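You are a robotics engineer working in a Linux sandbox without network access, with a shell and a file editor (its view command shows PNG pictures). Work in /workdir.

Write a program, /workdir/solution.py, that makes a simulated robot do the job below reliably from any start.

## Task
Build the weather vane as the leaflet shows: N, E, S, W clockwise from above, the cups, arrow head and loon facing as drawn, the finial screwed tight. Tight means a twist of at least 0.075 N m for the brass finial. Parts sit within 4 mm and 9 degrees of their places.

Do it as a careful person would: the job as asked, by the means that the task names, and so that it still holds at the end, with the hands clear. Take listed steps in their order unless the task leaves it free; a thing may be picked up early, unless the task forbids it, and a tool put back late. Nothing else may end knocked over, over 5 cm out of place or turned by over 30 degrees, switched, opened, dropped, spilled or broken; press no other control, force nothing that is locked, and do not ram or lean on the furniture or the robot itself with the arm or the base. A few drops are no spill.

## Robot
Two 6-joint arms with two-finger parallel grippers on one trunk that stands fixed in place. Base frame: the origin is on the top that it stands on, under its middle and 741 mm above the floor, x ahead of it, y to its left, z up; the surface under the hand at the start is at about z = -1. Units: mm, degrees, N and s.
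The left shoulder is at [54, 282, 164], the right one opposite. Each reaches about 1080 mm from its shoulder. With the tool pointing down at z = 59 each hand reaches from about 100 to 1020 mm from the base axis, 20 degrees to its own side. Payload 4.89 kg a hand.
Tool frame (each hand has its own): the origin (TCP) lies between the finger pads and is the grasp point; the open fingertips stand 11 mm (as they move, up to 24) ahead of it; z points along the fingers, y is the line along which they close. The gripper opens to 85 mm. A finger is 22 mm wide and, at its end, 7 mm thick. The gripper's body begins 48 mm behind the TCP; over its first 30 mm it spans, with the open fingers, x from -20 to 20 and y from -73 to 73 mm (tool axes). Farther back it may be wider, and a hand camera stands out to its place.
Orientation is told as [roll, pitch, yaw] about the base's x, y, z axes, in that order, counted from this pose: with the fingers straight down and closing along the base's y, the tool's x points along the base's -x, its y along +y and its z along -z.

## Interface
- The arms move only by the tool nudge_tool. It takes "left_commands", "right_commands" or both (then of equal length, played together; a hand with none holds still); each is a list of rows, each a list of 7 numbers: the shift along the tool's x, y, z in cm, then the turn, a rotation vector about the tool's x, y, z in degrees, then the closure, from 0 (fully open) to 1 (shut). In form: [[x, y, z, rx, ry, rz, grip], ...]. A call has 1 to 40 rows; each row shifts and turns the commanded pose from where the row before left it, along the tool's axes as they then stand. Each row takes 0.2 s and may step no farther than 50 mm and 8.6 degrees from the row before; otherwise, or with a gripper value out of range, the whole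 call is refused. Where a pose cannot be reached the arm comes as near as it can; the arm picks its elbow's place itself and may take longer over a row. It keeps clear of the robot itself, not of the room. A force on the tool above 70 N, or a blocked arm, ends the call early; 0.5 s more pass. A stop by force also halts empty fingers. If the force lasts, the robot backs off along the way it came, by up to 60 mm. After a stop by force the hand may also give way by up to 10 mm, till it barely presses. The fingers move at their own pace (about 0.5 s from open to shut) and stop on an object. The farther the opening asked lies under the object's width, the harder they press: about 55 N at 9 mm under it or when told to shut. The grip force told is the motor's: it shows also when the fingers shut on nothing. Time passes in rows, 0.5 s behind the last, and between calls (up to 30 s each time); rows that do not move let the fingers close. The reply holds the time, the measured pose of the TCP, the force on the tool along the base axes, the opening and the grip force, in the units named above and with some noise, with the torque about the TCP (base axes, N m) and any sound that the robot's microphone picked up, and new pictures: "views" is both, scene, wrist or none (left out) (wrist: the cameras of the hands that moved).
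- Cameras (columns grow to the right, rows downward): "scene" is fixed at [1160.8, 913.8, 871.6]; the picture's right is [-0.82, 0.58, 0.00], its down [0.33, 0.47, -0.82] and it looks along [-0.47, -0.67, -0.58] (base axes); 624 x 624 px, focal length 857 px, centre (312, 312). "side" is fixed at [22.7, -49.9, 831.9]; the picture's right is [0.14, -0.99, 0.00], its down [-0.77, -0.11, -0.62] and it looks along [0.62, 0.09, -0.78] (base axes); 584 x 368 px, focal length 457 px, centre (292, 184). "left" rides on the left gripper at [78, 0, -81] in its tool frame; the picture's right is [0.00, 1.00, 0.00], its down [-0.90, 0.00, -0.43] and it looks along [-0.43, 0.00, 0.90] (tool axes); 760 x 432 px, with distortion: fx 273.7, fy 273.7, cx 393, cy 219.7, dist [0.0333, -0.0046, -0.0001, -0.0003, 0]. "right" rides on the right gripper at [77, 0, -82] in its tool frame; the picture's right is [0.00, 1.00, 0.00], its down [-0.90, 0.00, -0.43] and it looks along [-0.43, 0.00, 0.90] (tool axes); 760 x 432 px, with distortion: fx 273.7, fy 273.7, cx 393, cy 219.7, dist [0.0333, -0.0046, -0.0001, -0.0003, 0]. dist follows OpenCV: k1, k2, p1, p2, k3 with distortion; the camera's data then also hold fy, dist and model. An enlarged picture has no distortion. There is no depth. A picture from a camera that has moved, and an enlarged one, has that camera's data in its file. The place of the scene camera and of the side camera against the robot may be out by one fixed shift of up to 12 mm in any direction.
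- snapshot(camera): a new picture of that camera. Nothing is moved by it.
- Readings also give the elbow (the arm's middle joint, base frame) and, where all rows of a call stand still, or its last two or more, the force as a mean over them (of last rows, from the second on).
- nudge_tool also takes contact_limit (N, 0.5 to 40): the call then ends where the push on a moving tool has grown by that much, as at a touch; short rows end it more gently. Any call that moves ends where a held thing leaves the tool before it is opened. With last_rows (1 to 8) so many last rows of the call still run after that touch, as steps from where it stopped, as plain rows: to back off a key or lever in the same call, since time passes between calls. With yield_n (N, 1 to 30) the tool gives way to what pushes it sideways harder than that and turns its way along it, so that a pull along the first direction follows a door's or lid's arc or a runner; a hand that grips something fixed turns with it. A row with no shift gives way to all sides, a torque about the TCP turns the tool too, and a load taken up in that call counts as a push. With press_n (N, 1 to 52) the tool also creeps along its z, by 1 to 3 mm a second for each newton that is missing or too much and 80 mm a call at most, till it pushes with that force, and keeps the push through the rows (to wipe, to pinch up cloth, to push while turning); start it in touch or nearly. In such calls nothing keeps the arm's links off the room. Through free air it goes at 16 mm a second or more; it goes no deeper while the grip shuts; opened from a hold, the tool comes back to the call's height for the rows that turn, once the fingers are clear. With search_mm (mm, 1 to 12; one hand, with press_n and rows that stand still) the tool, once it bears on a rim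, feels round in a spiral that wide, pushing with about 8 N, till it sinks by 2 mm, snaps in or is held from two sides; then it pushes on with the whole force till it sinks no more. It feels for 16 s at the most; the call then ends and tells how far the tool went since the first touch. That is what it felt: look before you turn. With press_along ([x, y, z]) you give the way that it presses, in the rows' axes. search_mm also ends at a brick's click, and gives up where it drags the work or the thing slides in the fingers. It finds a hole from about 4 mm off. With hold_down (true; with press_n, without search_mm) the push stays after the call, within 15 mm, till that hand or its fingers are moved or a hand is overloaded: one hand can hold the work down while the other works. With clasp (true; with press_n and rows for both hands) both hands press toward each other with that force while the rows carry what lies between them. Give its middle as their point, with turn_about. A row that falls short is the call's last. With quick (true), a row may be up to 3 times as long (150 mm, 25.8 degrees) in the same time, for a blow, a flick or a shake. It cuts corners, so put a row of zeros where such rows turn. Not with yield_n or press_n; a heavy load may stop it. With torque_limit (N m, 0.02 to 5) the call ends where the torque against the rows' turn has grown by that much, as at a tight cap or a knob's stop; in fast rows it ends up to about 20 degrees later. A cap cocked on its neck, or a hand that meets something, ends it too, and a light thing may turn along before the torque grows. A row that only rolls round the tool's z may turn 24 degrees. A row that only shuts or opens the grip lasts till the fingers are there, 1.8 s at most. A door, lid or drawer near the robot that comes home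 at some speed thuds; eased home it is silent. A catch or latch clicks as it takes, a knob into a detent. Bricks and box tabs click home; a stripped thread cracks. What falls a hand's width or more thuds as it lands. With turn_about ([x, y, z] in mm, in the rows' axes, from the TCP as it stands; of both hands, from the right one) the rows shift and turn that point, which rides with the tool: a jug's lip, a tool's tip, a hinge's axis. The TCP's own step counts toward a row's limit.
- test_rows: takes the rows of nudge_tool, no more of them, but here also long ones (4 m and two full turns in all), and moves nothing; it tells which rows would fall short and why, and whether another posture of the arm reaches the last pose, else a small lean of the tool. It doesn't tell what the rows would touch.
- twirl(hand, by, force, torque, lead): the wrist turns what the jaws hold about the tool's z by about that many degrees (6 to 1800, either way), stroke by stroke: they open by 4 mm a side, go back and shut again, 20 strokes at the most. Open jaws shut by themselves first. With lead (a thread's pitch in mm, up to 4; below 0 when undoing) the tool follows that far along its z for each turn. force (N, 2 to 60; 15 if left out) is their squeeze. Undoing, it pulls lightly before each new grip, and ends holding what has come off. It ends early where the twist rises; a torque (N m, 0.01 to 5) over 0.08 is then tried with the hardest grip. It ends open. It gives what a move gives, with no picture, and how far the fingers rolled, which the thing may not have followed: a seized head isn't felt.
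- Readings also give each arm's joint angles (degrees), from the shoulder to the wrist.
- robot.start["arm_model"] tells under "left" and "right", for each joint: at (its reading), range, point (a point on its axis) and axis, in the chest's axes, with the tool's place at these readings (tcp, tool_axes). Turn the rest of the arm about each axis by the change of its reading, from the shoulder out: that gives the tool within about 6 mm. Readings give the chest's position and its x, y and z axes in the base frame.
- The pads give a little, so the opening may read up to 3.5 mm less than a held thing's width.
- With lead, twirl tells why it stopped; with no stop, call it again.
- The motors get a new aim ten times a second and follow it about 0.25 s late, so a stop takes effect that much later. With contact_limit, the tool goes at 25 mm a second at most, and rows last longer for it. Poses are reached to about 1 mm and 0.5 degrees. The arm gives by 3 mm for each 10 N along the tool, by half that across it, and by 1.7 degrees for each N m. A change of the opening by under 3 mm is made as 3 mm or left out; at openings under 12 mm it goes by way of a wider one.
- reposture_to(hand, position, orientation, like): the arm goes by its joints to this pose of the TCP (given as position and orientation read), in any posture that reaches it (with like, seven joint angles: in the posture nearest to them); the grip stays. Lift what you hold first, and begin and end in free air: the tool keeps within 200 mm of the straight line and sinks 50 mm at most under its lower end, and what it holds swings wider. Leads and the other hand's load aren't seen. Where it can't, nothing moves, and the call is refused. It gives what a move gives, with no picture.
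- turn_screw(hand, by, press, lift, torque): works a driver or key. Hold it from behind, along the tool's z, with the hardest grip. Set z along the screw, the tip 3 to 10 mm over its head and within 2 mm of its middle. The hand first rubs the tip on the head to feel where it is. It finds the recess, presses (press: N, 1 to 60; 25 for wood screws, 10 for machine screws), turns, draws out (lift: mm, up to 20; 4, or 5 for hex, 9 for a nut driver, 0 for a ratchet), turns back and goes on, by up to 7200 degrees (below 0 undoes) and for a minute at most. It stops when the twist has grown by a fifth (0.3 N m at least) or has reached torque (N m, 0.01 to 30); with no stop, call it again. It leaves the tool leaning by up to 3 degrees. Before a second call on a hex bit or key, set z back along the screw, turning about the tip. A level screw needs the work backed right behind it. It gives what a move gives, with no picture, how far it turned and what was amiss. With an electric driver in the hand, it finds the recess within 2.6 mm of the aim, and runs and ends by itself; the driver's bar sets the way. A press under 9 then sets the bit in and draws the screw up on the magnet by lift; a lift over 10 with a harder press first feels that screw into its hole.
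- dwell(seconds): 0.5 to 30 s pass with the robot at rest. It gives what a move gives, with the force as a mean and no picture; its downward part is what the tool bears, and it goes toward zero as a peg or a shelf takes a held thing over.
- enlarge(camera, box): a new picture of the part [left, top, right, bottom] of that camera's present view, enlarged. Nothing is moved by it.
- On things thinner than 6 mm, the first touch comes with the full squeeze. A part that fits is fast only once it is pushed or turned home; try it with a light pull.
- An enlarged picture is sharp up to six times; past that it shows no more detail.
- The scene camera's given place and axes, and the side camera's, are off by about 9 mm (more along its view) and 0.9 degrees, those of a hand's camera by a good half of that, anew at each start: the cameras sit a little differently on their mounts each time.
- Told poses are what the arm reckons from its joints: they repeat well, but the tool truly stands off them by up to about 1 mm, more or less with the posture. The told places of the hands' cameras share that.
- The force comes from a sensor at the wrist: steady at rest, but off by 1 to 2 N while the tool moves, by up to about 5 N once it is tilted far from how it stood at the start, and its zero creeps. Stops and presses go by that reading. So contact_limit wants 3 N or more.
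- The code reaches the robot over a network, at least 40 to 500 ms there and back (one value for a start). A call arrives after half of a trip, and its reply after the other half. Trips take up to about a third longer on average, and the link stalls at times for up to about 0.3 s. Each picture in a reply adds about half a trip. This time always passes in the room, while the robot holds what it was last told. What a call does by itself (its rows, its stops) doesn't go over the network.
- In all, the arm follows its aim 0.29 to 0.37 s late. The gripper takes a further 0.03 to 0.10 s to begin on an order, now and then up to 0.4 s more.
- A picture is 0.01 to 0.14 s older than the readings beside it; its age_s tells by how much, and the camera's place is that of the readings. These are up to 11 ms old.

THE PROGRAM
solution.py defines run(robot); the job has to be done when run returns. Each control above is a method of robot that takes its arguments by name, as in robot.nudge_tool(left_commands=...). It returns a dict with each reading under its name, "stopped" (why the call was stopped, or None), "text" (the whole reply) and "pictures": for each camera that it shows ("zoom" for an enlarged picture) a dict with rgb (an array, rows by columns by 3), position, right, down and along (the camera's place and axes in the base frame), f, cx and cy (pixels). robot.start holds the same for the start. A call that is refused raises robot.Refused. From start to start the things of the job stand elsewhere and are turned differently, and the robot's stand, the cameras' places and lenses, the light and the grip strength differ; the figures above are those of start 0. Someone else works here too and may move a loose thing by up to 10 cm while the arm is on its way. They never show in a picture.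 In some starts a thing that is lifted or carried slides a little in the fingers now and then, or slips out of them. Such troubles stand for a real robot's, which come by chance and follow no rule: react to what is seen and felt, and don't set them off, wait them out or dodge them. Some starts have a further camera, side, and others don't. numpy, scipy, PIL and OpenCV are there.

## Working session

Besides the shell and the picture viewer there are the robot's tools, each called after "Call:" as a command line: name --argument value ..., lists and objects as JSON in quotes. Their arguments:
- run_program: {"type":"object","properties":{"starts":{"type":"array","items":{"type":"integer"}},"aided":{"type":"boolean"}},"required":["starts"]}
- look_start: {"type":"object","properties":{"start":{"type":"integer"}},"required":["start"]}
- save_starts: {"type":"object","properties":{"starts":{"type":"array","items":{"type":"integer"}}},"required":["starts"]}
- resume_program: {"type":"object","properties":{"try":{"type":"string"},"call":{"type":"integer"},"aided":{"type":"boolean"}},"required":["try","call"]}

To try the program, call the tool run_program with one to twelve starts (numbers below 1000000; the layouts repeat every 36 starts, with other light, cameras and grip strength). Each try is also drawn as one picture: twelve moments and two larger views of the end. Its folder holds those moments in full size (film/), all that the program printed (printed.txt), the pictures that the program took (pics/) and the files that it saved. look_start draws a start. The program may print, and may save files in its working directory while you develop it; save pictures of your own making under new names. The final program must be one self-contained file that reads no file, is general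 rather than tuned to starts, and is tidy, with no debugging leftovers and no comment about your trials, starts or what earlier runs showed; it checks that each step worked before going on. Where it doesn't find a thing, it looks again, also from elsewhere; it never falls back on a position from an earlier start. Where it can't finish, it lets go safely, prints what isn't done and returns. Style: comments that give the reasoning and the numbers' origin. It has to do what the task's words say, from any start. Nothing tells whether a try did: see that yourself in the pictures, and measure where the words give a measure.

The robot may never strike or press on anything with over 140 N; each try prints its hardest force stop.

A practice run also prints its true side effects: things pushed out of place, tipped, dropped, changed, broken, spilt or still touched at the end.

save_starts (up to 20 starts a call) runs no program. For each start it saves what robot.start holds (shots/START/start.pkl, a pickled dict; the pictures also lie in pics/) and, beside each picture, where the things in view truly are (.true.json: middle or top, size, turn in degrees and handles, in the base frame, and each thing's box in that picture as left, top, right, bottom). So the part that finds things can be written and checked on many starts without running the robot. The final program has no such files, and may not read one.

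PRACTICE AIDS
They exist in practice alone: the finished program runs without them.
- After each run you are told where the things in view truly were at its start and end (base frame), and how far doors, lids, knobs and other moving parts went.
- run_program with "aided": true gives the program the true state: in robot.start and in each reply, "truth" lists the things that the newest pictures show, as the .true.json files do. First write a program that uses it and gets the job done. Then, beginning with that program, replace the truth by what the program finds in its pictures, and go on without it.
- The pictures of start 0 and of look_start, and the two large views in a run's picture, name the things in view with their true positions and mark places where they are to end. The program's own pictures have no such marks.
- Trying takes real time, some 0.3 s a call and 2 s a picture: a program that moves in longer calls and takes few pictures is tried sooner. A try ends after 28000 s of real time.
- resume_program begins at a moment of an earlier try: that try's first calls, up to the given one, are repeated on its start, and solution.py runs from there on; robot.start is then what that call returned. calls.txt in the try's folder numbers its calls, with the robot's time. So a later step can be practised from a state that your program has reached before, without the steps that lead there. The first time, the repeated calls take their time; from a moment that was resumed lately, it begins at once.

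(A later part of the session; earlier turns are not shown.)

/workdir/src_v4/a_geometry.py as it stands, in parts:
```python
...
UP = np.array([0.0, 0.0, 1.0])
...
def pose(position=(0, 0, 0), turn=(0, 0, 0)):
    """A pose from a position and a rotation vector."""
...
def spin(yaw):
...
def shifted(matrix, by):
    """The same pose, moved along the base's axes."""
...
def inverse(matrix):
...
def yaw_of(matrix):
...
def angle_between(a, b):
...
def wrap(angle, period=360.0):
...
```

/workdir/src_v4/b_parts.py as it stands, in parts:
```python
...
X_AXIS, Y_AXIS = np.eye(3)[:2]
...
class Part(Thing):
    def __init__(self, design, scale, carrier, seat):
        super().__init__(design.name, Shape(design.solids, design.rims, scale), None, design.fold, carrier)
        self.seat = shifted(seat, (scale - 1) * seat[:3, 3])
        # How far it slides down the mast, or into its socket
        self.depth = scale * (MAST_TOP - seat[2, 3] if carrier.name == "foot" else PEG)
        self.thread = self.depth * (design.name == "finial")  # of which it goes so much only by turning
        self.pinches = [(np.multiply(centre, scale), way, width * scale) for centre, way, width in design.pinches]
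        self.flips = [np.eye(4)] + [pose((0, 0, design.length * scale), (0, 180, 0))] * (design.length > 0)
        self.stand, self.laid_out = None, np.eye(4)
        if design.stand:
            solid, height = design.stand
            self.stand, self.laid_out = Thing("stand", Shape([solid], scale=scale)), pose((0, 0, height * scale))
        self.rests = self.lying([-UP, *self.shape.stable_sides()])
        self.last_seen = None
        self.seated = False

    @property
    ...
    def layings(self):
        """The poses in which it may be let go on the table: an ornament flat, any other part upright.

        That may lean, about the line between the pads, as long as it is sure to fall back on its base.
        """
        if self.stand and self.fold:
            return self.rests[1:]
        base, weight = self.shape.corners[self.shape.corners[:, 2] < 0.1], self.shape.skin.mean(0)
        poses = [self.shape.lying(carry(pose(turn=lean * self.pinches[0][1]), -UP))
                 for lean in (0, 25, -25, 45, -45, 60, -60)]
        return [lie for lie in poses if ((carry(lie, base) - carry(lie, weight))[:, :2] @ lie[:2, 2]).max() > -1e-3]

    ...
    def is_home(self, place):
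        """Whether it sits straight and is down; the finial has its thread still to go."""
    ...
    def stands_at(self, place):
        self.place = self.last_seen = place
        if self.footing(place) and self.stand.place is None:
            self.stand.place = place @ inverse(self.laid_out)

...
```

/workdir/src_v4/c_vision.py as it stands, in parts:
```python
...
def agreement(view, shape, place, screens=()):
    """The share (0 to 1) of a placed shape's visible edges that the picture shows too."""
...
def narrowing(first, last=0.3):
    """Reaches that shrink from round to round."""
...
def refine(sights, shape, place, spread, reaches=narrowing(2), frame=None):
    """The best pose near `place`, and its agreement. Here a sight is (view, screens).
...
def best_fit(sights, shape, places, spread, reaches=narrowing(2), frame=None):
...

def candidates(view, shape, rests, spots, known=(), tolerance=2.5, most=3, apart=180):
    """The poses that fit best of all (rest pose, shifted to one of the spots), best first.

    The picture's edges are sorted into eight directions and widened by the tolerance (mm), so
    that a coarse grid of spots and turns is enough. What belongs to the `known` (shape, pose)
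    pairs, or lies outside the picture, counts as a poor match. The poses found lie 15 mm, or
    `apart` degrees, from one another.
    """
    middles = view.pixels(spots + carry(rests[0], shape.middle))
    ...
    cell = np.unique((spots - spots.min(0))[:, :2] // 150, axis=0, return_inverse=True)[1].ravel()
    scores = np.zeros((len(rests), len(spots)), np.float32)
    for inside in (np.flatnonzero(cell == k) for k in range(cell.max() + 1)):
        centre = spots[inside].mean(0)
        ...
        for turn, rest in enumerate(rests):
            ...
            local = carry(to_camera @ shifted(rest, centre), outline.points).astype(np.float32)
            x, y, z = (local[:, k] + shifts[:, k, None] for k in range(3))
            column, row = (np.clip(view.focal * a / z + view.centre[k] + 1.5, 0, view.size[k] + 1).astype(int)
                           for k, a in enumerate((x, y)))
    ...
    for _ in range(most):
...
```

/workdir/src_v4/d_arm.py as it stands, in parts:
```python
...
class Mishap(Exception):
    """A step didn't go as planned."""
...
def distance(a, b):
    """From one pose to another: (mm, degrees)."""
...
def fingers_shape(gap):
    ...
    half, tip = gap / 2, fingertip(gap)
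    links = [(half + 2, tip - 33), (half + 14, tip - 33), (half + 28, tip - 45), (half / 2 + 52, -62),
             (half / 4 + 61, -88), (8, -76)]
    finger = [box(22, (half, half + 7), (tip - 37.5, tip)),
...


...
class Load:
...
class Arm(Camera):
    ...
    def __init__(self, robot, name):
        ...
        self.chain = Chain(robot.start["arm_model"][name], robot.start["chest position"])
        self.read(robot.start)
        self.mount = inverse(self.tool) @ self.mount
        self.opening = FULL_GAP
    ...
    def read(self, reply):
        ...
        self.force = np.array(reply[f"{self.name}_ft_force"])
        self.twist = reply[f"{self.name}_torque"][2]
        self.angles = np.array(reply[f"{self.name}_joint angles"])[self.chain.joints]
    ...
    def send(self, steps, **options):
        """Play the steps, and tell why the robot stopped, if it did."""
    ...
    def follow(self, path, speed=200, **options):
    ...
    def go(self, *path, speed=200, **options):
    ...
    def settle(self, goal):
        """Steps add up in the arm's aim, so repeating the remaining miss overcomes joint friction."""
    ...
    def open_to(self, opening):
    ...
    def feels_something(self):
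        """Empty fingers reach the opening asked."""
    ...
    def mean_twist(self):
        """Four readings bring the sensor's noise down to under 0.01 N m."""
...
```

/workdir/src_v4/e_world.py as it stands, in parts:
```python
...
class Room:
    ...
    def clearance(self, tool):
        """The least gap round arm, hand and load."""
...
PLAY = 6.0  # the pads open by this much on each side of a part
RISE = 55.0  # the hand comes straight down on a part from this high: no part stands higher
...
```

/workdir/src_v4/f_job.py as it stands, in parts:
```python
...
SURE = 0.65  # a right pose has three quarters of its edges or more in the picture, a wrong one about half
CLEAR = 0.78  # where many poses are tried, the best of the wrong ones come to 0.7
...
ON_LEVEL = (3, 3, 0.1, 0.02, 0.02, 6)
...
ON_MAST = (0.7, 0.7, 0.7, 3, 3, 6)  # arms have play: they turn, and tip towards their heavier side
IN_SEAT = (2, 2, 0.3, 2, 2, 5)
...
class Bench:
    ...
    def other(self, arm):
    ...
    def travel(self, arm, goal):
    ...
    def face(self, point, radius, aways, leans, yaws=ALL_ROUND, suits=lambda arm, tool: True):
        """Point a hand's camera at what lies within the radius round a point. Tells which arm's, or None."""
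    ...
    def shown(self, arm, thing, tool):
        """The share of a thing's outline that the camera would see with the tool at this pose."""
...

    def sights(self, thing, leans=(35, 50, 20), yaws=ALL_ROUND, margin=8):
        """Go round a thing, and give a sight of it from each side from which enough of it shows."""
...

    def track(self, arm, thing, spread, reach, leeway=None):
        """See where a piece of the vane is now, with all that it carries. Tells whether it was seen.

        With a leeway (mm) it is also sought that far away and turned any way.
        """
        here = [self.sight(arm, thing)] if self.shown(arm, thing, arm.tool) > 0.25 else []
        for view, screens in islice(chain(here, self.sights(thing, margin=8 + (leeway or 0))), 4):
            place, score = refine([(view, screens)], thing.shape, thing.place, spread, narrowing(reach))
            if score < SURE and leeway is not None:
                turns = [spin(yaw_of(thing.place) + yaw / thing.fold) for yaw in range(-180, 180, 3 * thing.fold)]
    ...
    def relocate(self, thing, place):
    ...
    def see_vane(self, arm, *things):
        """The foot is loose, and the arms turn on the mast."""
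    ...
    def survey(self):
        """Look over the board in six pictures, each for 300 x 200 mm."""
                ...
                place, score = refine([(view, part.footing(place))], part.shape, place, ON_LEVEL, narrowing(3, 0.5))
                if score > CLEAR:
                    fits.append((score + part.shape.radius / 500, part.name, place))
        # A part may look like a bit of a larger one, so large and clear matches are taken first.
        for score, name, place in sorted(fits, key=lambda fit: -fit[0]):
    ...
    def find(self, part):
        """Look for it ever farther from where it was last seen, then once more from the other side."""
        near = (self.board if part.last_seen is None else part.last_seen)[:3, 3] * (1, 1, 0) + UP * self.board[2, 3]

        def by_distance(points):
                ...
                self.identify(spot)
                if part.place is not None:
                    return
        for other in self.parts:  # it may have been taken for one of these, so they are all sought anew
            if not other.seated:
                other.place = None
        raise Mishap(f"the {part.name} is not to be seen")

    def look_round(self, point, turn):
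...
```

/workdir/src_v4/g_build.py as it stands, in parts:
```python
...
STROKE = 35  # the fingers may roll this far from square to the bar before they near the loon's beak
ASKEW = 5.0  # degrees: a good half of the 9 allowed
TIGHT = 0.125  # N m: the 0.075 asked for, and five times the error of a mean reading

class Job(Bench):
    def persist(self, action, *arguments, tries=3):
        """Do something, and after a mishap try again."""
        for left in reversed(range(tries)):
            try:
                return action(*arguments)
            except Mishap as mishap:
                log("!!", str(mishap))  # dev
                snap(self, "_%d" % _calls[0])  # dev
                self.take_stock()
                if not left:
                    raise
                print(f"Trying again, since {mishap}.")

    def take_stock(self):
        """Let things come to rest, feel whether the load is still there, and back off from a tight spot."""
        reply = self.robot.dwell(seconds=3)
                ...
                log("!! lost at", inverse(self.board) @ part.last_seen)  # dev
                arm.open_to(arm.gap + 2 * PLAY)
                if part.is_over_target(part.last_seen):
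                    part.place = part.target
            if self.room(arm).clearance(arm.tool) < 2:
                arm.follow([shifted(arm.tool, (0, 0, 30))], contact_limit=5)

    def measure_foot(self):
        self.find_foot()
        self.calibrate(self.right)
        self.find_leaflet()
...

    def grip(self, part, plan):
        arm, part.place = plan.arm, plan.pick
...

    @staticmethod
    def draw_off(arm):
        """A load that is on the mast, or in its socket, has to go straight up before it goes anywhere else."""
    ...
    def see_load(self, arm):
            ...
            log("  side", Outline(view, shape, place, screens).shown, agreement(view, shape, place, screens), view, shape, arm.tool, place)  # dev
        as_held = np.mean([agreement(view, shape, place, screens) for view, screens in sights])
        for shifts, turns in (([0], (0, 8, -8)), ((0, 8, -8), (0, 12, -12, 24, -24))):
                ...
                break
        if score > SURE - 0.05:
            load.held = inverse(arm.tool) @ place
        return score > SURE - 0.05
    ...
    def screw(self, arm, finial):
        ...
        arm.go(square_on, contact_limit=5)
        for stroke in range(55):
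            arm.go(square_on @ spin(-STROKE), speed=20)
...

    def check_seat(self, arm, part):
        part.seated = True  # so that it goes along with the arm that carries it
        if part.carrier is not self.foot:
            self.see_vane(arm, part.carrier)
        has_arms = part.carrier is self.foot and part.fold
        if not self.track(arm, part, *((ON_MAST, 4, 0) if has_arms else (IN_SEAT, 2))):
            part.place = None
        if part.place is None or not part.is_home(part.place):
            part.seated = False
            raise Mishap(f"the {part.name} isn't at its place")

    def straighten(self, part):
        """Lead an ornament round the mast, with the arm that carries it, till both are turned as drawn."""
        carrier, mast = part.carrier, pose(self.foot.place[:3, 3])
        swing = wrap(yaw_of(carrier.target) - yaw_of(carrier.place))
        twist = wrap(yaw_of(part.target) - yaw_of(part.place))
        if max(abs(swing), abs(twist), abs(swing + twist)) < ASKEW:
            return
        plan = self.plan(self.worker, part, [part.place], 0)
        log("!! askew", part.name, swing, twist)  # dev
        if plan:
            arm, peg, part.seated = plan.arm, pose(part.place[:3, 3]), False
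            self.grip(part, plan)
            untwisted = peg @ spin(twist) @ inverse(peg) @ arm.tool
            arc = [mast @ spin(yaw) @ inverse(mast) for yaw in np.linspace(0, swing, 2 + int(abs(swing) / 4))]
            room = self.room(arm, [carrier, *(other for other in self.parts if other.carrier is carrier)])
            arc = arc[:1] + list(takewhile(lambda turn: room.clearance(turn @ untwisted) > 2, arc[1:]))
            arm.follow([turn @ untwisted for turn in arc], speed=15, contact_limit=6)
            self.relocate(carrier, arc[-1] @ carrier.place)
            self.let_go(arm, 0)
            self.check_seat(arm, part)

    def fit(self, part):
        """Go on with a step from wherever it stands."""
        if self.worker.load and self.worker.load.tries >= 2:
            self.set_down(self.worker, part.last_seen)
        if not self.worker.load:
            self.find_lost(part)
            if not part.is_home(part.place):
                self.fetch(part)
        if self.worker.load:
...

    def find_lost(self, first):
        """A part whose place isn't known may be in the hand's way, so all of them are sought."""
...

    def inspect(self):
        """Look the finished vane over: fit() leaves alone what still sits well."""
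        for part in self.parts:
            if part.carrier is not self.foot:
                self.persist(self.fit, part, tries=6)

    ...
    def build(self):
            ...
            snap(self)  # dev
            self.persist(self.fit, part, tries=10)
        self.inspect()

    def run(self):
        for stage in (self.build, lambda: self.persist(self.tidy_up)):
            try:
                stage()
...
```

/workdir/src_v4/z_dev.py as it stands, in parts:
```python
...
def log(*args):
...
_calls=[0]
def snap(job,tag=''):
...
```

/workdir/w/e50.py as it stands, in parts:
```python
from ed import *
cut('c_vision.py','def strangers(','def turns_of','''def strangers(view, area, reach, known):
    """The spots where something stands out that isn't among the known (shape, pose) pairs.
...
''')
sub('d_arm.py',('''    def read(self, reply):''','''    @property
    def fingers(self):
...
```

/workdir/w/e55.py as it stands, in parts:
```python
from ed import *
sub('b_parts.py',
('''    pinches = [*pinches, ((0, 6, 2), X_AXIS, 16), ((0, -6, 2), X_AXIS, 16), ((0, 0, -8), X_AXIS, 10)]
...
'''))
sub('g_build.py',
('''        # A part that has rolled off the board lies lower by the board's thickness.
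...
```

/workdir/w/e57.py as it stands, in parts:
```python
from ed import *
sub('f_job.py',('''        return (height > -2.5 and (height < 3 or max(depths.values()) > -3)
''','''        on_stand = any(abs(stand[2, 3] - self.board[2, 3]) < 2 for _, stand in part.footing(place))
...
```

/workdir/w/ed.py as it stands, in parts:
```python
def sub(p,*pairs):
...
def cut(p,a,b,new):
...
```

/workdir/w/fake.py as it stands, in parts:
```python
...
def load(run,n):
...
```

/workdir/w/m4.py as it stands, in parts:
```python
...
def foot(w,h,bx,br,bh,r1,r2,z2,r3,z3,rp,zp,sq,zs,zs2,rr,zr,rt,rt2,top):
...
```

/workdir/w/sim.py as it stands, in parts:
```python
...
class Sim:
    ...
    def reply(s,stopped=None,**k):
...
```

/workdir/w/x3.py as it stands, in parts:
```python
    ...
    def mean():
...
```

```bash
cd /workdir/w && cat > e58.py <<'EOF'
from ed import *
# A: sights
cut('f_job.py','    def sights(self, thing,','    def track(','''    def sights(self, thing, margin=8):
        """Go round a thing, and give a sight of it from each side from which enough of it shows.

        The sides are 40 degrees apart; where the arms have no room for that, 20 will do.
        """
        def suits(arm, tool):
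            ray = (tool @ arm.mount)[:3, 3] - thing.middle
            return (all(angle_between(ray, other) > apart for other in rays)
                    and self.shown(arm, thing, tool) > (0.3 if thing is self.foot else 0.6))

        away, rays = 170 + 1.5 * thing.shape.radius, []
        for apart in (40, 20):
            while arm := self.face(thing.middle, thing.shape.radius + margin, (away, away + 90), (35, 50, 20, 60),
                                   suits=suits):
                rays.append((arm.tool @ arm.mount)[:3, 3] - thing.middle)
                yield self.sight(arm, thing, margin)

''')
# E: track with several guesses and a preference for not turning
sub('f_job.py',('''    def track(self, arm, thing, spread, reach, leeway=None):
        """See where a piece of the vane is now, with all that it carries. Tells whether it was seen.

        With a leeway (mm) it is also sought that far away and turned any way.
        """''','''    def track(self, arm, thing, spread, reach, leeway=None, guesses=()):
        """See where a piece of the vane is now, with all that it carries. Tells whether it was seen.

        It is sought near its last place and near the guesses; with a leeway (mm), also that far
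        away and turned any way.
        """'''),
('''            place, score = refine([(view, screens)], thing.shape, thing.place, spread, narrowing(reach))
''','''            place, score = confirm((view, screens), thing.shape, [thing.place, *guesses], spread, narrowing(reach))
'''))
sub('c_vision.py',('''def candidates(view,''','''def confirm(sight, shape, places, spread, reaches=narrowing(2)):
    """The best pose near these. One view tells little of a small part's turn, so that must fit clearly better."""
    unturned = best_fit([sight], shape, places, (*spread[:5], 0), reaches)
    free = best_fit([sight], shape, places, spread, reaches)
    return free if free[1] > unturned[1] + (0.04 if shape.radius < 50 else -0.04) else unturned


def candidates(view,'''),
('view.focal * a / z +','view.focal * a / depth +'),
('''            x, y, z = (local[:, k] + shifts[:, k, None] for k in range(3))
''','''            x, y, depth = (local[:, k] + shifts[:, k, None] for k in range(3))
            depth = np.maximum(depth, 1)
'''))
# B, I: searching
sub('f_job.py',('''        """Look for it ever farther from where it was last seen, then once more from the other side."""
''','''        """Look for it ever farther from where it was last seen, then once more from the other side."""
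        part.was_sought = True
'''),
('''        for other in self.parts:  # it may have been taken for one of these, so they are all sought anew
            if not other.seated:
                other.place = None
        raise Mishap(f"the {part.name} is not to be seen")
''',''),
('''            if score > CLEAR:
                break
        if score > SURE + 0.06:''','''            if score > (0.9 if "ball" in part.name else CLEAR):  # a ball's outline fits whichever way up it is
                break
        if score > SURE + 0.06:'''))
sub('b_parts.py',('''        self.seated = False
''','''        self.seated = self.was_sought = False
'''),('''        self.place = self.last_seen = place
''','''        self.place, self.last_seen, self.was_sought = place, place, False
'''),('(0, 25, -25, 45, -45, 60, -60)','(0, 25, -25, 45, -45, 60, -60, 70, -70)'))
cut('g_build.py','    def find_lost(self, first):','    def inspect(','''    def find_lost(self, needed):
        """A part whose place isn't known may be in the hand's way, so each is sought, though only one is needed."""
        for part in (needed, *self.parts):
            if part.place is None and not part.was_sought:
                self.find(part)
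        if needed.place is None:
            for part in self.parts:  # it may have been taken for another, so all the loose ones are sought anew
                if not part.seated:
                    part.place = None
            self.survey()
        if needed.place is None:
            needed.was_sought = False
            raise Mishap(f"the {needed.name} is not to be seen")

''')
sub('f_job.py',('''        part.was_sought = True
''',''),('''                if part.place is not None:
                    return

''','''                if part.place is not None:
                    return
        part.was_sought = True

'''))
# C, K: budget, thuds
sub('d_arm.py',('''        self.read(robot.start)
''','''        self.has_heard_thud = False
        self.read(robot.start)
'''),('''        self.twist = reply''','''        self.clock = reply["time_s"]
        self.has_heard_thud |= "thud" in str(reply.get("heard"))
        self.twist = reply'''))
cut('g_build.py','    def persist(','    def take_stock(','''    def persist(self, action, *arguments, tries=3):
        """Do something, and after a mishap try again."""
        began = max(arm.clock for arm in self.arms)
        for left in reversed(range(tries)):
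            try:
                return action(*arguments)
            except Mishap as mishap:
                log("!!", str(mishap))  # dev
                snap(self, "_%d" % _calls[0])  # dev
                self.take_stock()
                if not left or self.worker.clock > began + PATIENCE:
                    raise
                print(f"Trying again, since {mishap}.")

''')
sub('g_build.py',('''ASKEW = 5.0  # degrees: a good half of the 9 allowed
''','''ASKEW = 6.0  # degrees: the 9 allowed, less three times the error of a measurement
PATIENCE = 1000  # seconds after which a step isn't tried again; one try takes 60, with a search 300
'''),
('''        """Look the finished vane over: fit() leaves alone what still sits well."""
        for part in self.parts:
            if part.carrier is not self.foot:
''','''        """Look over what stands loose in the vane's sockets: fit() leaves alone what still sits well."""
        self.left.has_heard_thud = self.right.has_heard_thud = False
        for part in self.parts:
            if part.seated and part.carrier is not self.foot:
'''),
('''            self.persist(self.fit, part, tries=10)
        self.inspect()
''','''            self.persist(self.fit, part, tries=10)
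            if part is self.parts[-1] or any(arm.has_heard_thud for arm in self.arms):
                self.inspect()
        if any(arm.has_heard_thud for arm in self.arms):
            self.inspect()
'''))
# D: grip / straddle
cut('g_build.py','    def grip(self, part, plan):','    @staticmethod\n    def draw_off','''    def straddle(self, part, plan):
        """Bring the open fingers down round a part, after a last look at it. Tells whether they got there."""
        arm, part.place = plan.arm, plan.pick
        if arm.gap > plan.width + 2 * PLAY:
            arm.open_to(plan.width + 2 * PLAY)
        self.travel(arm, shifted(plan.pick @ plan.grasp, (0, 0, RISE)))
        arm.open_to(plan.width + 2 * PLAY)
        sight = self.sight(arm, part)
        place, score = confirm(sight, part.shape, [part.place], ON_LEVEL)
        log("  close", score, inverse(part.place) @ place, sight[0], part.shape, place)  # dev
        if score < SURE:
            part.place = None
            raise Mishap(f"the {part.name} is no longer where it was")
        part.place = part.last_seen = place
        tool = place @ plan.grasp
        arm.follow([shifted(tool, (0, 0, RISE - 10)), tool], contact_limit=5)
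        if distance(arm.tool, tool)[0] > 3:
            return False
        arm.settle(tool)
        return True

    def take(self, part, plan):
        arm, is_down = plan.arm, self.straddle(part, plan)
        place, part.place = part.place, None
        if is_down:
            arm.open_to(plan.width - 9)  # the full squeeze
        log("  shut", arm.gap, plan.width, inverse(place @ plan.grasp) @ arm.tool, arm.force)  # dev
        if not (is_down and arm.feels_something() and arm.gap < plan.width + 3):
            arm.open_to(plan.width + 2 * PLAY)
            arm.go(shifted(place @ plan.grasp, (0, 0, RISE)), speed=50)
            raise Mishap(f"the fingers missed the {part.name}")
        arm.load = Load(part, inverse(arm.tool) @ place, plan.pinch)
        arm.go(shifted(arm.tool, (0, 0, 30)), speed=40)

''')
cut('g_build.py','    def check_seat(','    def fit(','''    def check_seat(self, arm, part):
        part.seated, expected = True, part.place  # seated, it goes along with the arm that carries it
        if part.carrier is not self.foot:
            self.see_vane(arm, part.carrier)
        has_arms = part.carrier is self.foot and part.fold
        if not self.track(arm, part, *((ON_MAST, 4, 0) if has_arms else (IN_SEAT, 2, None, [expected]))):
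            part.place = None
        if part.place is None or not part.is_home(part.place):
            part.seated = False
            raise Mishap(f"the {part.name} isn't at its place")

    def straighten(self, part):
        """Lead an ornament round the mast, with the arm that carries it, till both are turned as drawn.

        The fingers stay just off its faces: a grip would jam it, and jerk the others out of their sockets.
        """
        arm, carrier, mast = self.worker, part.carrier, pose(self.foot.place[:3, 3])
        swing = wrap(yaw_of(carrier.target) - yaw_of(carrier.place))
        twist = wrap(yaw_of(part.target) - yaw_of(part.place))
        if max(abs(swing), abs(twist), abs(swing + twist)) < ASKEW:
            return
        plan = self.plan(arm, part, [part.place], 0)
        log("!! askew", part.name, swing, twist)  # dev
        if not plan or plan.width != part.pinches[0][2]:
            return
        place, part.seated = part.place, False
        if self.straddle(part, plan):
            arm.open_to(plan.width + 1)
            untwisted = pose(place[:3, 3], twist * UP) @ pose(-place[:3, 3]) @ arm.tool
            arc = [mast @ spin(yaw) @ inverse(mast) for yaw in np.linspace(0, swing, 2 + int(abs(swing) / 4))]
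            room = self.room(arm, [carrier, *(other for other in self.parts if other.carrier is carrier)])
            arc = arc[:1] + list(takewhile(lambda turn: room.clearance(turn @ untwisted) > 2, arc[1:]))
            arm.follow([turn @ untwisted for turn in arc], speed=8, contact_limit=5)
            self.relocate(carrier, arc[-1] @ carrier.place)
            arm.open_to(plan.width + 2 * PLAY)
        part.place = part.target
        self.withdraw(arm, RISE)
        self.check_seat(arm, part)

''')
sub('g_build.py',('''        arm.open_to(arm.gap + 2 * PLAY)
        back = arm.tool @ pose((0, 0, -12))
        arm.go(back, shifted(back, (0, 0, 15)), speed=50)
        arm.go(shifted(back, (0, 0, max(rise, RISE))), speed=120)
''','''        arm.open_to(arm.gap + 2 * PLAY)
        self.withdraw(arm, max(rise, RISE))

    @staticmethod
    def withdraw(arm, rise):
        back = arm.tool @ pose((0, 0, -12))
        arm.go(back, shifted(back, (0, 0, 15)), speed=50)
        arm.go(shifted(back, (0, 0, rise)), speed=120)
'''))
# F
sub('d_arm.py',('''(half + 28, tip - 45), (half / 2 + 52, -62),
             (half / 4 + 61, -88), (8, -76)]''','''(half + 29, tip - 45), (half / 2 + 55, -62),
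             (half / 4 + 64, -88), (8, -76)]'''))
# H
cut('g_build.py','        as_held = np.mean(','        if score > SURE - 0.05:\n            load.held','''        best = np.mean([agreement(view, shape, place, screens) for view, screens in sights])
        # Most likely it has sunk; less so, tipped between the pads; least, done both by much.
        sunk = [pose(mm * way) for mm in (0, 6, 12, 18) for way in (UP, -frame[2, :3])]
        tipped = [pose(turn=turn * Y_AXIS) for turn in (0, 12, -12, 24, -24)]
        both = [pose((x, 0, z)) @ turn for x, z, turn in product((0, 8, -8), (0, 8, -8), tipped)]
        for moves, turning in ((sunk, 0), (tipped[:3], 8), (both, 8)):
            if moves is both and score > SURE + 0.05:
                break
            starts = [frame @ move @ inverse(frame) @ place for move in moves]
            slid, better = best_fit(sights, shape, starts, (4, 1, 4, 1.5, turning, 3), narrowing(6), frame)
            log("  free", best, better, inverse(frame) @ slid @ inverse(load.held) @ pose(load.pinch), *(("!! slid", sights[0][0], shape, slid) if better > best + 0.1 / len(sights) else ()))  # dev
            from_hand = agreement(sights[0][0], shape, slid, sights[0][1])
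            if better > best + 0.1 / len(sights) and from_hand > score - 0.02:
                place, score, best = slid, from_hand, better
''')
# G
cut('g_build.py','        for stroke in range(55):','    def check_seat(','''        zero, squeeze = arm.mean_twist(), 3  # a light squeeze: the pads slip before the thread can strip
        for _ in range(55):  # its 9 mm of thread at 1.25 mm a turn take up to 37 strokes
            arm.go(square_on @ spin(-STROKE), speed=20)
            arm.open_to(width - squeeze)
            stopped = arm.send([spin(2 * STROKE / 10)] * 10, torque_limit=0.07)
            log("  stroke", inverse(square_on) @ arm.tool, arm.force, arm.twist, arm.gap)  # dev
            is_there = arm.feels_something()
            twist = self.tighten(arm, square_on @ spin(STROKE), zero) if stopped and is_there else zero
            arm.open_to(width + 8)
            if stopped:
                zero = arm.mean_twist()  # the sensor's zero creeps
                log("  twist", twist, zero)  # dev
            twist -= zero
            if twist > TIGHT or not is_there:
                break
            if twist > 0.08:  # the pads have slipped
                squeeze = min(squeeze + 1, 9)
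        arm.go(square_on, shifted(square_on, (0, 0, RISE)), speed=50)
        finial.place = finial.target
        if twist <= TIGHT:
            raise Mishap("the finial doesn't come tight")
        print(f"The finial is tight, at {twist:.2f} N m.")

    @staticmethod
    def tighten(arm, end, zero):
        """Turn on degree by degree, and tell the highest twist that lasted for three readings.

        A push of 5 N helps to keep the foot from turning along.
        """
        arm.send([pose((0, 0, 1))] * 2)
        twists = [zero] * 3
        while distance(arm.tool, end)[1] > 2 and len(twists) < 3 * STROKE and np.mean(twists[-3:]) < zero + TIGHT + 0.02:
            arm.send([spin(0.5 * (twists[-1] < zero + TIGHT + 0.03))] * 2)
            twists.append(arm.twist)
            log("  step", arm.twist, arm.force)  # dev
            if len(twists) == 8 and np.mean(twists[-4:]) < zero + 0.05:  # it was only a rough spot in the thread
                break
        return np.convolve(twists, np.ones(3) / 3, "valid").max()

''')
EOF
python3 e58.py; cat t20.py | head -12; grep -n "sights(" ../src/*.py | cut -c1-160
```

```text
from dev import *
import re
def getview(d,n):
    v,p=pickle.load(open(f'{d}/v{n:03d}.pkl','rb')); V=View.__new__(View); V.__dict__.update(v); V._edges={}; return V,p
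if __name__=='__main__':
  for run in sys.argv[1:]:
    d=glob.glob(f'/workdir/runs/{run}*')[0]; st=pickle.load(open(sorted(glob.glob(d+'/state*.pkl'))[0],'rb')); s=st['scale']
    D={x.name:x for x in designs()}
    for l in open(d+'/log.txt'):
        m=re.match(r'plan (.*) (left|right) tilts.*pinch (.*)',l)
        if m: name,side,pinch=m[1],m[2],eval(m[3])
        m=re.match(r'  held (\S+) .*\) (\S+) #(\d+)',l)
../src/f_job.py:147:    def sights(self, thing, margin=8):
../src/f_job.py:171:        for view, screens in islice(chain(here, self.sights(thing, margin=8 + (leeway or 0))), 4):
../src/f_job.py:427:        sights = list(islice(self.sights(something, margin=15 + max(part.shape.radius for part in missing)), 2))
```

```bash
cd /workdir && wc -l src/*.py && nproc && cat src/a_geometry.py src/b_parts.py
```

```text
   176 src/a_geometry.py
   236 src/b_parts.py
   278 src/c_vision.py
   241 src/d_arm.py
   197 src/e_world.py
   470 src/f_job.py
   491 src/g_build.py
    75 src/z_dev.py
  2164 total
2
from dataclasses import dataclass
from functools import cached_property, lru_cache, reduce
from itertools import chain, islice, product, takewhile

import cv2
import numpy as np
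from scipy.spatial import ConvexHull, cKDTree
from scipy.spatial.distance import cdist
from scipy.spatial.transform import Rotation

UP = np.array([0.0, 0.0, 1.0])


# ------------------------------------------------------------------------------------------------
# Poses: 4 x 4 matrices, in mm and degrees
# ------------------------------------------------------------------------------------------------

def pose(position=(0, 0, 0), turn=(0, 0, 0)):
    """A pose from a position and a rotation vector."""
    matrix = np.eye(4)
    matrix[:3, :3] = cv2.Rodrigues(np.radians(np.asarray(turn, float)))[0]
    matrix[:3, 3] = position
    return matrix


def spin(yaw):
    return pose(turn=(0, 0, yaw))


def shifted(matrix, by):
    """The same pose, moved along the base's axes."""
    return pose(by) @ matrix


def inverse(matrix):
    return np.linalg.inv(matrix)


def carry(matrix, points):
    return np.asarray(points, float) @ matrix[:3, :3].T + matrix[:3, 3]


def turn_of(matrix):
    return Rotation.from_matrix(matrix[:3, :3]).as_rotvec(degrees=True)


def yaw_of(matrix):
    return np.degrees(np.arctan2(matrix[1, 0], matrix[0, 0]))


def angle_between(a, b):
    return np.degrees(np.arctan2(np.linalg.norm(np.cross(a, b)), np.dot(a, b)))


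def unit(vector):
    return vector / np.linalg.norm(vector)


def wrap(angle, period=360.0):
    return (angle + period / 2) % period - period / 2


# ------------------------------------------------------------------------------------------------
# Shapes: unions of convex solids, each given by its corner points
# ------------------------------------------------------------------------------------------------

def box(x, y, z):
    """Each extent is a (from, to) pair, or a width about zero."""
    x, y, z = [(-e / 2, e / 2) if np.isscalar(e) else e for e in (x, y, z)]
    return np.array([(a, b, c) for a in x for b in y for c in z], float)


def circle(radius, z, sides=36):
    angle = np.arange(sides) * 2 * np.pi / sides
    return np.column_stack([radius * np.cos(angle), radius * np.sin(angle), np.full(sides, z)])


def square(side, z):
    return np.array([(a * side / 2, b * side / 2, z) for a, b in ((1, 1), (-1, 1), (-1, -1), (1, -1))])


def turned(*profile, sides=36):
    """A solid of revolution about z, from (radius, height) pairs."""
    return np.vstack([circle(radius, z, sides) for radius, z in profile])


def plate(outline, thickness):
    """An upright plate from its (x, z) outline."""
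    return np.array([(x, y, z) for x, z in outline for y in (-thickness / 2, thickness / 2)], float)


class Shape:
    """Convex solids, with sample points on every edge that a picture may show.

    `rims` are the outlines of holes, as (points, normal of the face that they lie on).
    """

    def __init__(self, solids, rims=(), scale=1.0, step=1.5):
        self.solids = [np.asarray(solid) * scale for solid in solids]
        self.planes, edges = [], []
        for solid in self.solids:
            hull = ConvexHull(solid)
            self.planes.append(np.unique(hull.equations.round(5), axis=0))
            for face, (corners, others) in enumerate(zip(hull.simplices, hull.neighbors)):
                for k, other in enumerate(others):
                    n1, n2 = hull.equations[face, :3], hull.equations[other, :3]
                    if other > face and n1 @ n2 < 0.9999:
                        edges.append((*solid[np.delete(corners, k)], n1, n2, 0))
        for points, normal in rims:
            points = np.asarray(points) * scale
            edges += [(a, b, normal, normal, 1) for a, b in zip(points, np.roll(points, 1, 0))]
        a, b, n1, n2, rim = (np.array(column, float) for column in zip(*edges))
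        length = np.linalg.norm(b - a, axis=1)
        count = np.maximum(1, np.round(length / step)).astype(int)
        edge = np.repeat(np.arange(len(a)), count)
        along = (np.concatenate([np.arange(n) for n in count]) + 0.5) / count[edge]
        points = a[edge] + along[:, None] * (b - a)[edge]
        n1, n2, rim = n1[edge], n2[edge], rim[edge] > 0
        # Where solids overlap, an edge is real only if one or three of the four quarters round it
        # are filled; with two it lies in a flat face, with four it is buried.
        sharp = ((n1 * n2).sum(1) < 0.93) & ~rim
        out, across = n1 + n2, n1 - n2
        out /= np.linalg.norm(out, axis=1, keepdims=True)
        across /= np.linalg.norm(across, axis=1, keepdims=True) + 1e-9
        filled = sum(self.depth(points + 0.1 * way) > 0 for way in (out, -out, across, -across))
        keep = ~sharp | (filled % 2 == 1)
        self.points, self.n1, self.n2 = points[keep], n1[keep], n2[keep]
        self.tangents = ((b - a) / length[:, None])[edge][keep]
        self.lengths = (length / count)[edge][keep]
        self.sharp = (sharp | rim)[keep]
        self.corners = np.vstack(self.solids)
        self.middle = (self.corners.min(0) + self.corners.max(0)) / 2
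        self.radius = np.linalg.norm(self.corners - self.middle, axis=1).max()

    @cached_property
    def skin(self):
        """Points all over the solids' faces, one for each 2 mm cube."""
        points = [self.points]
        for solid in self.solids:
            for triangle in solid[ConvexHull(solid).simplices]:
                n = int(np.ptp(triangle, axis=0).max() / 4) + 1
                shares = [(i, j, n - i - j) for i in range(n + 1) for j in range(n + 1 - i)]
                points.append(np.array(shares) @ triangle / n)
        points = np.vstack(points)
        return points[np.unique((points / 2).round(), axis=0, return_index=True)[1]]

    def lying(self, side):
        """Its pose on the level 0 with this direction pointing down, and its middle over the origin."""
        axis = np.cross(UP, side) + (0, 1e-9, 0)
        axes = pose(turn=unit(axis) * angle_between(side, -UP))
        return shifted(axes, -np.r_[carry(axes, self.middle)[:2], carry(axes, self.corners)[:, 2].min()])

    def stable_sides(self):
        """The directions of the hull's faces on which it is likely to rest: those that bring its weight low."""
        planes, weight = ConvexHull(self.corners).equations, self.skin.mean(0)
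        heights = -(planes[:, :3] @ weight + planes[:, 3])
        plumb = weight + planes[:, :3] * heights[:, None]
        is_inside = (plumb @ planes[:, :3].T + planes[:, 3]).max(1) < 0.05
        return [planes[k, :3] for k in heights.argsort() if is_inside[k] and heights[k] < 2 * heights.min()]

    def depth(self, points):
        """How far inside the shape each point lies; outside, minus a lower bound of its distance."""
        return -np.min([(points @ p[:, :3].T + p[:, 3]).max(1) for p in self.planes], axis=0)

    def hides(self, points, eye):
        """Which of the points the shape hides from the eye (all in the shape's frame)."""
        hidden = np.zeros(len(points), bool)
        for planes in self.planes:
            at_point = points @ planes[:, :3].T + planes[:, 3] + 0.08
            at_eye = planes[:, :3] @ eye + planes[:, 3] + 0.08
            with np.errstate(divide="ignore", invalid="ignore"):
                cut = at_point / (at_point - at_eye)
            enter = np.where(at_point > at_eye, cut, 0).max(1)
            leave = np.where(at_point < at_eye, cut, 1).min(1)
            hidden |= enter < leave
        return hidden


# ------------------------------------------------------------------------------------------------
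# The kit, as measured in enlarged pictures. All of it is larger or smaller by one factor, which
# the foot gives. A part's origin is where it bears on the part below.
# ------------------------------------------------------------------------------------------------

X_AXIS, Y_AXIS = np.eye(3)[:2]
MAST_TOP = 233.0
BOARD = 5.0  # the board's thickness
SOCKET = 14.0  # height of the arms' sockets and of the wooden holders
PEG = 12.5  # length of the square pegs that go into them
CARD, LEAN = 301.7, pose(turn=(-30, 0, 0))  # the leaflet's height and slant


@dataclass
class Design:
    name: str
    solids: list
    rims: list
    fold: int  # in how many turns about z it looks the same; 0 for a round part
    pinches: list  # where the pads may hold it, the best first: (centre, closing direction, width)
    stand: tuple = None  # what it is laid out on, as (solid, height)
    length: float = 0.0  # of a part whose two ends are alike


def foot_solids():
    bolt = carry(spin(30), turned((4.8, 7.4), (4.8, 12), sides=6))
    return [np.vstack([square(126, 0), box(130, 130, (2, 7.4))]),
            turned((40.2, 7.4), (30, 14)), turned((30, 14), (27, 22)),
            turned((9.9, 22), (9.9, 75), (6.6, 79.5)),
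            np.vstack([box(13.8, 13.8, (79.5, 88)), square(10.4, 94)]),
            turned((4.5, 94), (4.5, 222.5), (4.1, 224), (4.1, 231), (3, MAST_TOP), sides=18),
            *(bolt + corner for corner in square(100, 0))]


def rim_solids():
    """The outer 15 mm of the board, about the foot as it is laid out."""
    return [*(box(882, y, (-BOARD, 0)) for y in ((-209, -194), (116, 131))),
            *(box(x, (-209, 131), (-BOARD, 0)) for x in ((-441, -426), (426, 441)))]


def leaflet_solids():
    """A card that leans back by 30 degrees from its lower edge, and the flap that it stands on."""
    return [carry(LEAN, box(421.6, (0, 2), (0, CARD))), box(421.6, (2, 145), (0, 2))]


def tube(name, radius, height):
    solid = turned((radius, 0), (radius, height - 0.6), (radius - 0.6, height))
    holds = np.arange(height - min(height / 2, 11), 0, -14)
    return Design(name, [solid], [(circle(5, height), UP), (circle(5, 0), -UP)], 0,
                  [((0, 0, z), Y_AXIS, 2 * radius) for z in holds], length=height)


def ball(name, radius, height, bore):
    angle = np.linspace(-1, 1, 13) * np.arcsin(height / 2 / radius)
    solid = turned(*zip(radius * np.cos(angle), height / 2 + radius * np.sin(angle)))
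    return Design(name, [solid], [(circle(bore, height), UP), (circle(bore, 0), -UP)], 0,
                  [((0, 0, height / 2), Y_AXIS, 2 * radius)], length=height)


def spider(name, count, length, hub, bore, pinches):
    """A hub with arms that end in sockets."""
    solids, rims = [hub], [(bore, UP)]
    for arm in (spin(360 * k / count) for k in range(count)):
        solids += [carry(arm, box((length - 9, length + 9), 18, (0, SOCKET))),
                   carry(arm, box((10, length - 9), 7.8, (0, 8)))]
        rims.append((carry(arm, square(12.4, SOCKET) + (length, 0, 0)), UP))
    return Design(name, solids, rims, count, pinches)


def pegged(name, solids, fold, pinches, rims=()):
    """An ornament on a collar and a square peg. Lying flat, it can be taken by these too."""
    peg = np.vstack([box(10, 10, (1 - PEG, 0)), square(8, -PEG)])
    pinches = [*pinches, *(((0, y, z), X_AXIS, 16) for y, z in ((5.5, 2), (-5.5, 2), (6.5, 3), (-6.5, 3))),
               ((0, 0, -8), X_AXIS, 10)]
    return Design(name, [peg, box(16, 16, (0, 4)), *solids], list(rims), fold, pinches,
                  (box(18.8, 18.8, (0, SOCKET + 0.2)), SOCKET + 0.2))


def letter(name, *lines):
    """Strokes of 5.2 x 6 mm with eight-sided ends, on a bar."""
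    end = carry(spin(22.5), circle(2.8, 0, 8))[:, :2]
    strokes = [plate(np.vstack([end + a, end + b]), 6) for line in lines for a, b in zip(line, line[1:])]
    return pegged(name, [box(30, 6, (4, 7)), box(16, 6, (7, 9.2)), *strokes], 2 if name == "W" else 1,
                  [((0, 0, 24), Y_AXIS, 6), ((0, 0, 5.5), X_AXIS, 30)])


def cup():
    angle = np.radians(np.arange(0, 90, 12))
    mouth = pose((0, 4, 23), (90, 0, 0))  # the dome points along -y
    return pegged("cup", [carry(mouth, turned(*zip(17 * np.cos(angle), 17 * np.sin(angle)))),
                          box(12, 4, (4, 8))],
                  1, [((0, -4.5, 21), Y_AXIS, 17), ((0, 2, 23), X_AXIS, 34)],
                  [(carry(mouth, circle(15.4, 0)), Y_AXIS)])


def designs():
    hub = turned((12, 0), (12, 21.4), (11.4, 22))
    ring = tube("ring", 11, 8)
    ring.stand = turned((8, 0), (8, 8)), 8.0
    low, mid, top = 11.6, 24.6, 37.6
    loon = [[(-57.7, 16.9), (-39.7, 4), (29.9, 4), (38.8, 11.9), (33.3, 22.8), (5, 30.4), (-24.7, 28.8)],
            [(20.9, 24.8), (34.5, 22), (33.2, 42.7), (20.3, 43.3)],
            [(33.2, 42.7), (20.3, 43.3), (18.2, 46.7), (21, 54.5), (29.7, 57.5), (60.7, 47.7)]]
    return [
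        Design("skirt", [turned((28, 0), (28, 1.8), (15, 9)), turned((15, 9), (15, 20))],
               [(circle(10.4, 20), UP), (circle(10.4, 0), -UP)], 0,
               [((0, 0, 16), Y_AXIS, 30), ((0, 0, 1), Y_AXIS, 56)]),
        ball("large ball", 24, 38, 10.4),
        # The arms stand on the hub's flats, so the pads take it by two corners.
        spider("cross", 4, 80, box(32, 32, (0, 14)), square(14.3, 14),
               [((0, 0, 8), unit(X_AXIS + Y_AXIS), 45.2)]),
        letter("N", [(-11, low), (-11, top), (11, low), (11, top)]),
        letter("E", [(10, low), (-10, low), (-10, top), (10, top)], [(-10, mid), (5.7, mid)]),
        letter("S", [(10, top), (-6, top), (-10, top - 6.4), (-6, mid + 0.5), (6, mid - 0.5),
                     (10, low + 6.4), (6, low), (-10, low)]),
        letter("W", [(-14.3, top), (-7.7, low), (0, 31), (7.7, low), (14.3, top)]),
        tube("sleeve", 11, 50),
        spider("rotor", 3, 60, hub, circle(5, 22), [((0, 0, 16), Y_AXIS, 24), ((0, 0, 16), X_AXIS, 24)]),
        cup(), cup(), cup(),
        ball("small ball", 16, 25.8, 5),
        ring,
        spider("bar", 2, 90, hub, circle(5, 22), [((0, 0, 12), Y_AXIS, 24), ((0, 0, 17), X_AXIS, 24)]),
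        pegged("loon", [plate(outline, 5) for outline in loon], 1, [((0, 0, 18), Y_AXIS, 5)]),
        pegged("arrow", [plate([(-14, 4), (-14, 33.6), (40, 19)], 6), box(12, 5.6, (4, 12))], 1,
               [((0, 0, 19), Y_AXIS, 6), ((13, 0, 19), X_AXIS, 54)]),
        Design("finial", [turned((12.2, 0), (12.2, 11.2)), turned((11, 11.2), (5, 15.3)),
                          turned((5, 15.3), (7, 21.2), (1.2, 35))], [], 0,
               [((0, 0, 5.6), Y_AXIS, 24.4)]),
    ]


def steps():
    """The leaflet's steps in their order: (part, the part that carries it, its place on that).

    The foot's x is east and its y north. A ring of arms is turned as drawn, and so is what stands
    on it: the letters read outwards, the cups' domes lead clockwise, loon and arrow face one way.
    """
    def on_mast(name, z, yaw=0):
        return name, "foot", pose((0, 0, z)) @ spin(yaw)

    def on_arm(name, carrier, length, bearing, yaw=0):
        return name, carrier, spin(bearing) @ pose((length, 0, SOCKET)) @ spin(yaw)

    return [on_mast("skirt", 22), on_mast("large ball", 42), on_mast("cross", 80),
            *(on_arm(name, "cross", 80, bearing) for name, bearing in zip("NESW", (90, 0, -90, 180))),
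            on_mast("sleeve", 94), on_mast("rotor", 144, -90),
            *(on_arm("cup", "rotor", 60, bearing) for bearing in (0, 120, -120)),
            on_mast("small ball", 166), on_mast("ring", 192), on_mast("bar", 200),
            on_arm("loon", "bar", 90, 180, 180), on_arm("arrow", "bar", 90, 0),
            on_mast("finial", 224)]


class Thing:
    """Something on the table: its shape, and its place as last seen (None while that is unknown)."""

    def __init__(self, name, shape, place=None, fold=1, carrier=None):
        self.name, self.shape, self.place, self.fold, self.carrier = name, shape, place, fold, carrier

    @property
    def middle(self):
        return carry(self.place, self.shape.middle)

    @property
    def corners(self):
        return carry(self.place, self.shape.corners)


def is_upright(place):
    return angle_between(place[:3, 2], UP) < 35


class Part(Thing):
    def __init__(self, design, scale, carrier, seat):
        super().__init__(design.name, Shape(design.solids, design.rims, scale), None, design.fold, carrier)
        self.seat = shifted(seat, (scale - 1) * seat[:3, 3])
        # How far it slides down the mast, or into its socket
        self.depth = scale * (MAST_TOP - seat[2, 3] if carrier.name == "foot" else PEG)
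        self.thread = self.depth * (design.name == "finial")  # of which it goes so much only by turning
        self.pinches = [(np.multiply(centre, scale), way, width * scale) for centre, way, width in design.pinches]
        self.flips = [np.eye(4)] + [pose((0, 0, design.length * scale), (0, 180, 0))] * (design.length > 0)
        self.stand, self.laid_out = None, np.eye(4)
        if design.stand:
            solid, height = design.stand
            self.stand, self.laid_out = Thing("stand", Shape([solid], scale=scale)), pose((0, 0, height * scale))
        self.rests = self.lying([-UP, *self.shape.stable_sides()])
        self.last_seen = None
        self.seated = self.was_sought = False

    @property
    def target(self):
        return self.carrier.place @ self.seat

    def lying(self, sides):
        """Its poses on the table with these sides down, leaving out those within 15 degrees of another."""
        kept = []
        for side in sides:
            if not kept or (np.array(self.lookalikes(np.eye(4)))[:, :3, :3] @ side @ np.transpose(kept)).max() < 0.966:
                kept.append(side)
        return [self.shape.lying(side) for side in kept]

    def layings(self):
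        """The poses in which it may be let go on the table: an ornament flat, any other part upright.

        That may lean, about the line between the pads, as long as it is sure to fall back on its base.
        """
        if self.stand and self.fold:
            return self.rests[1:]
        base, weight = self.shape.corners[self.shape.corners[:, 2] < 0.1], self.shape.skin.mean(0)
        poses = [self.shape.lying(carry(pose(turn=lean * self.pinches[0][1]), -UP))
                 for lean in (0, 25, -25, 45, -45, 60, -60, 70, -70)]
        return [lie for lie in poses if ((carry(lie, base) - carry(lie, weight))[:, :2] @ lie[:2, 2]).max() > -1e-3]

    def is_over_target(self, place):
        x, y, z = (place - self.target)[:3, 3]
        return is_upright(place) and np.hypot(x, y) < 6 and z > -6

    def is_home(self, place):
        """Whether it sits straight and is down; the finial has its thread still to go."""
        return (self.is_over_target(place) and angle_between(place[:3, 2], self.target[:3, 2]) < 7
                and (place - self.target)[2, 3] < 3 + self.thread)

    def footing(self, place):
        """The stand that hides its lower end where it is laid out, as a list of (shape, pose)."""
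        return [(self.stand.shape, place @ inverse(self.laid_out))] if self.stand and is_upright(place) else []

    def stands_at(self, place):
        self.place, self.last_seen, self.was_sought = place, place, False
        if self.footing(place) and self.stand.place is None:
            self.stand.place = place @ inverse(self.laid_out)

    def lookalikes(self, place):
        """The poses, turned about its own z, that are the same as this one to look at."""
        count = self.fold or 24
        return [place @ spin(360 * k / count) for k in range(count)]
```

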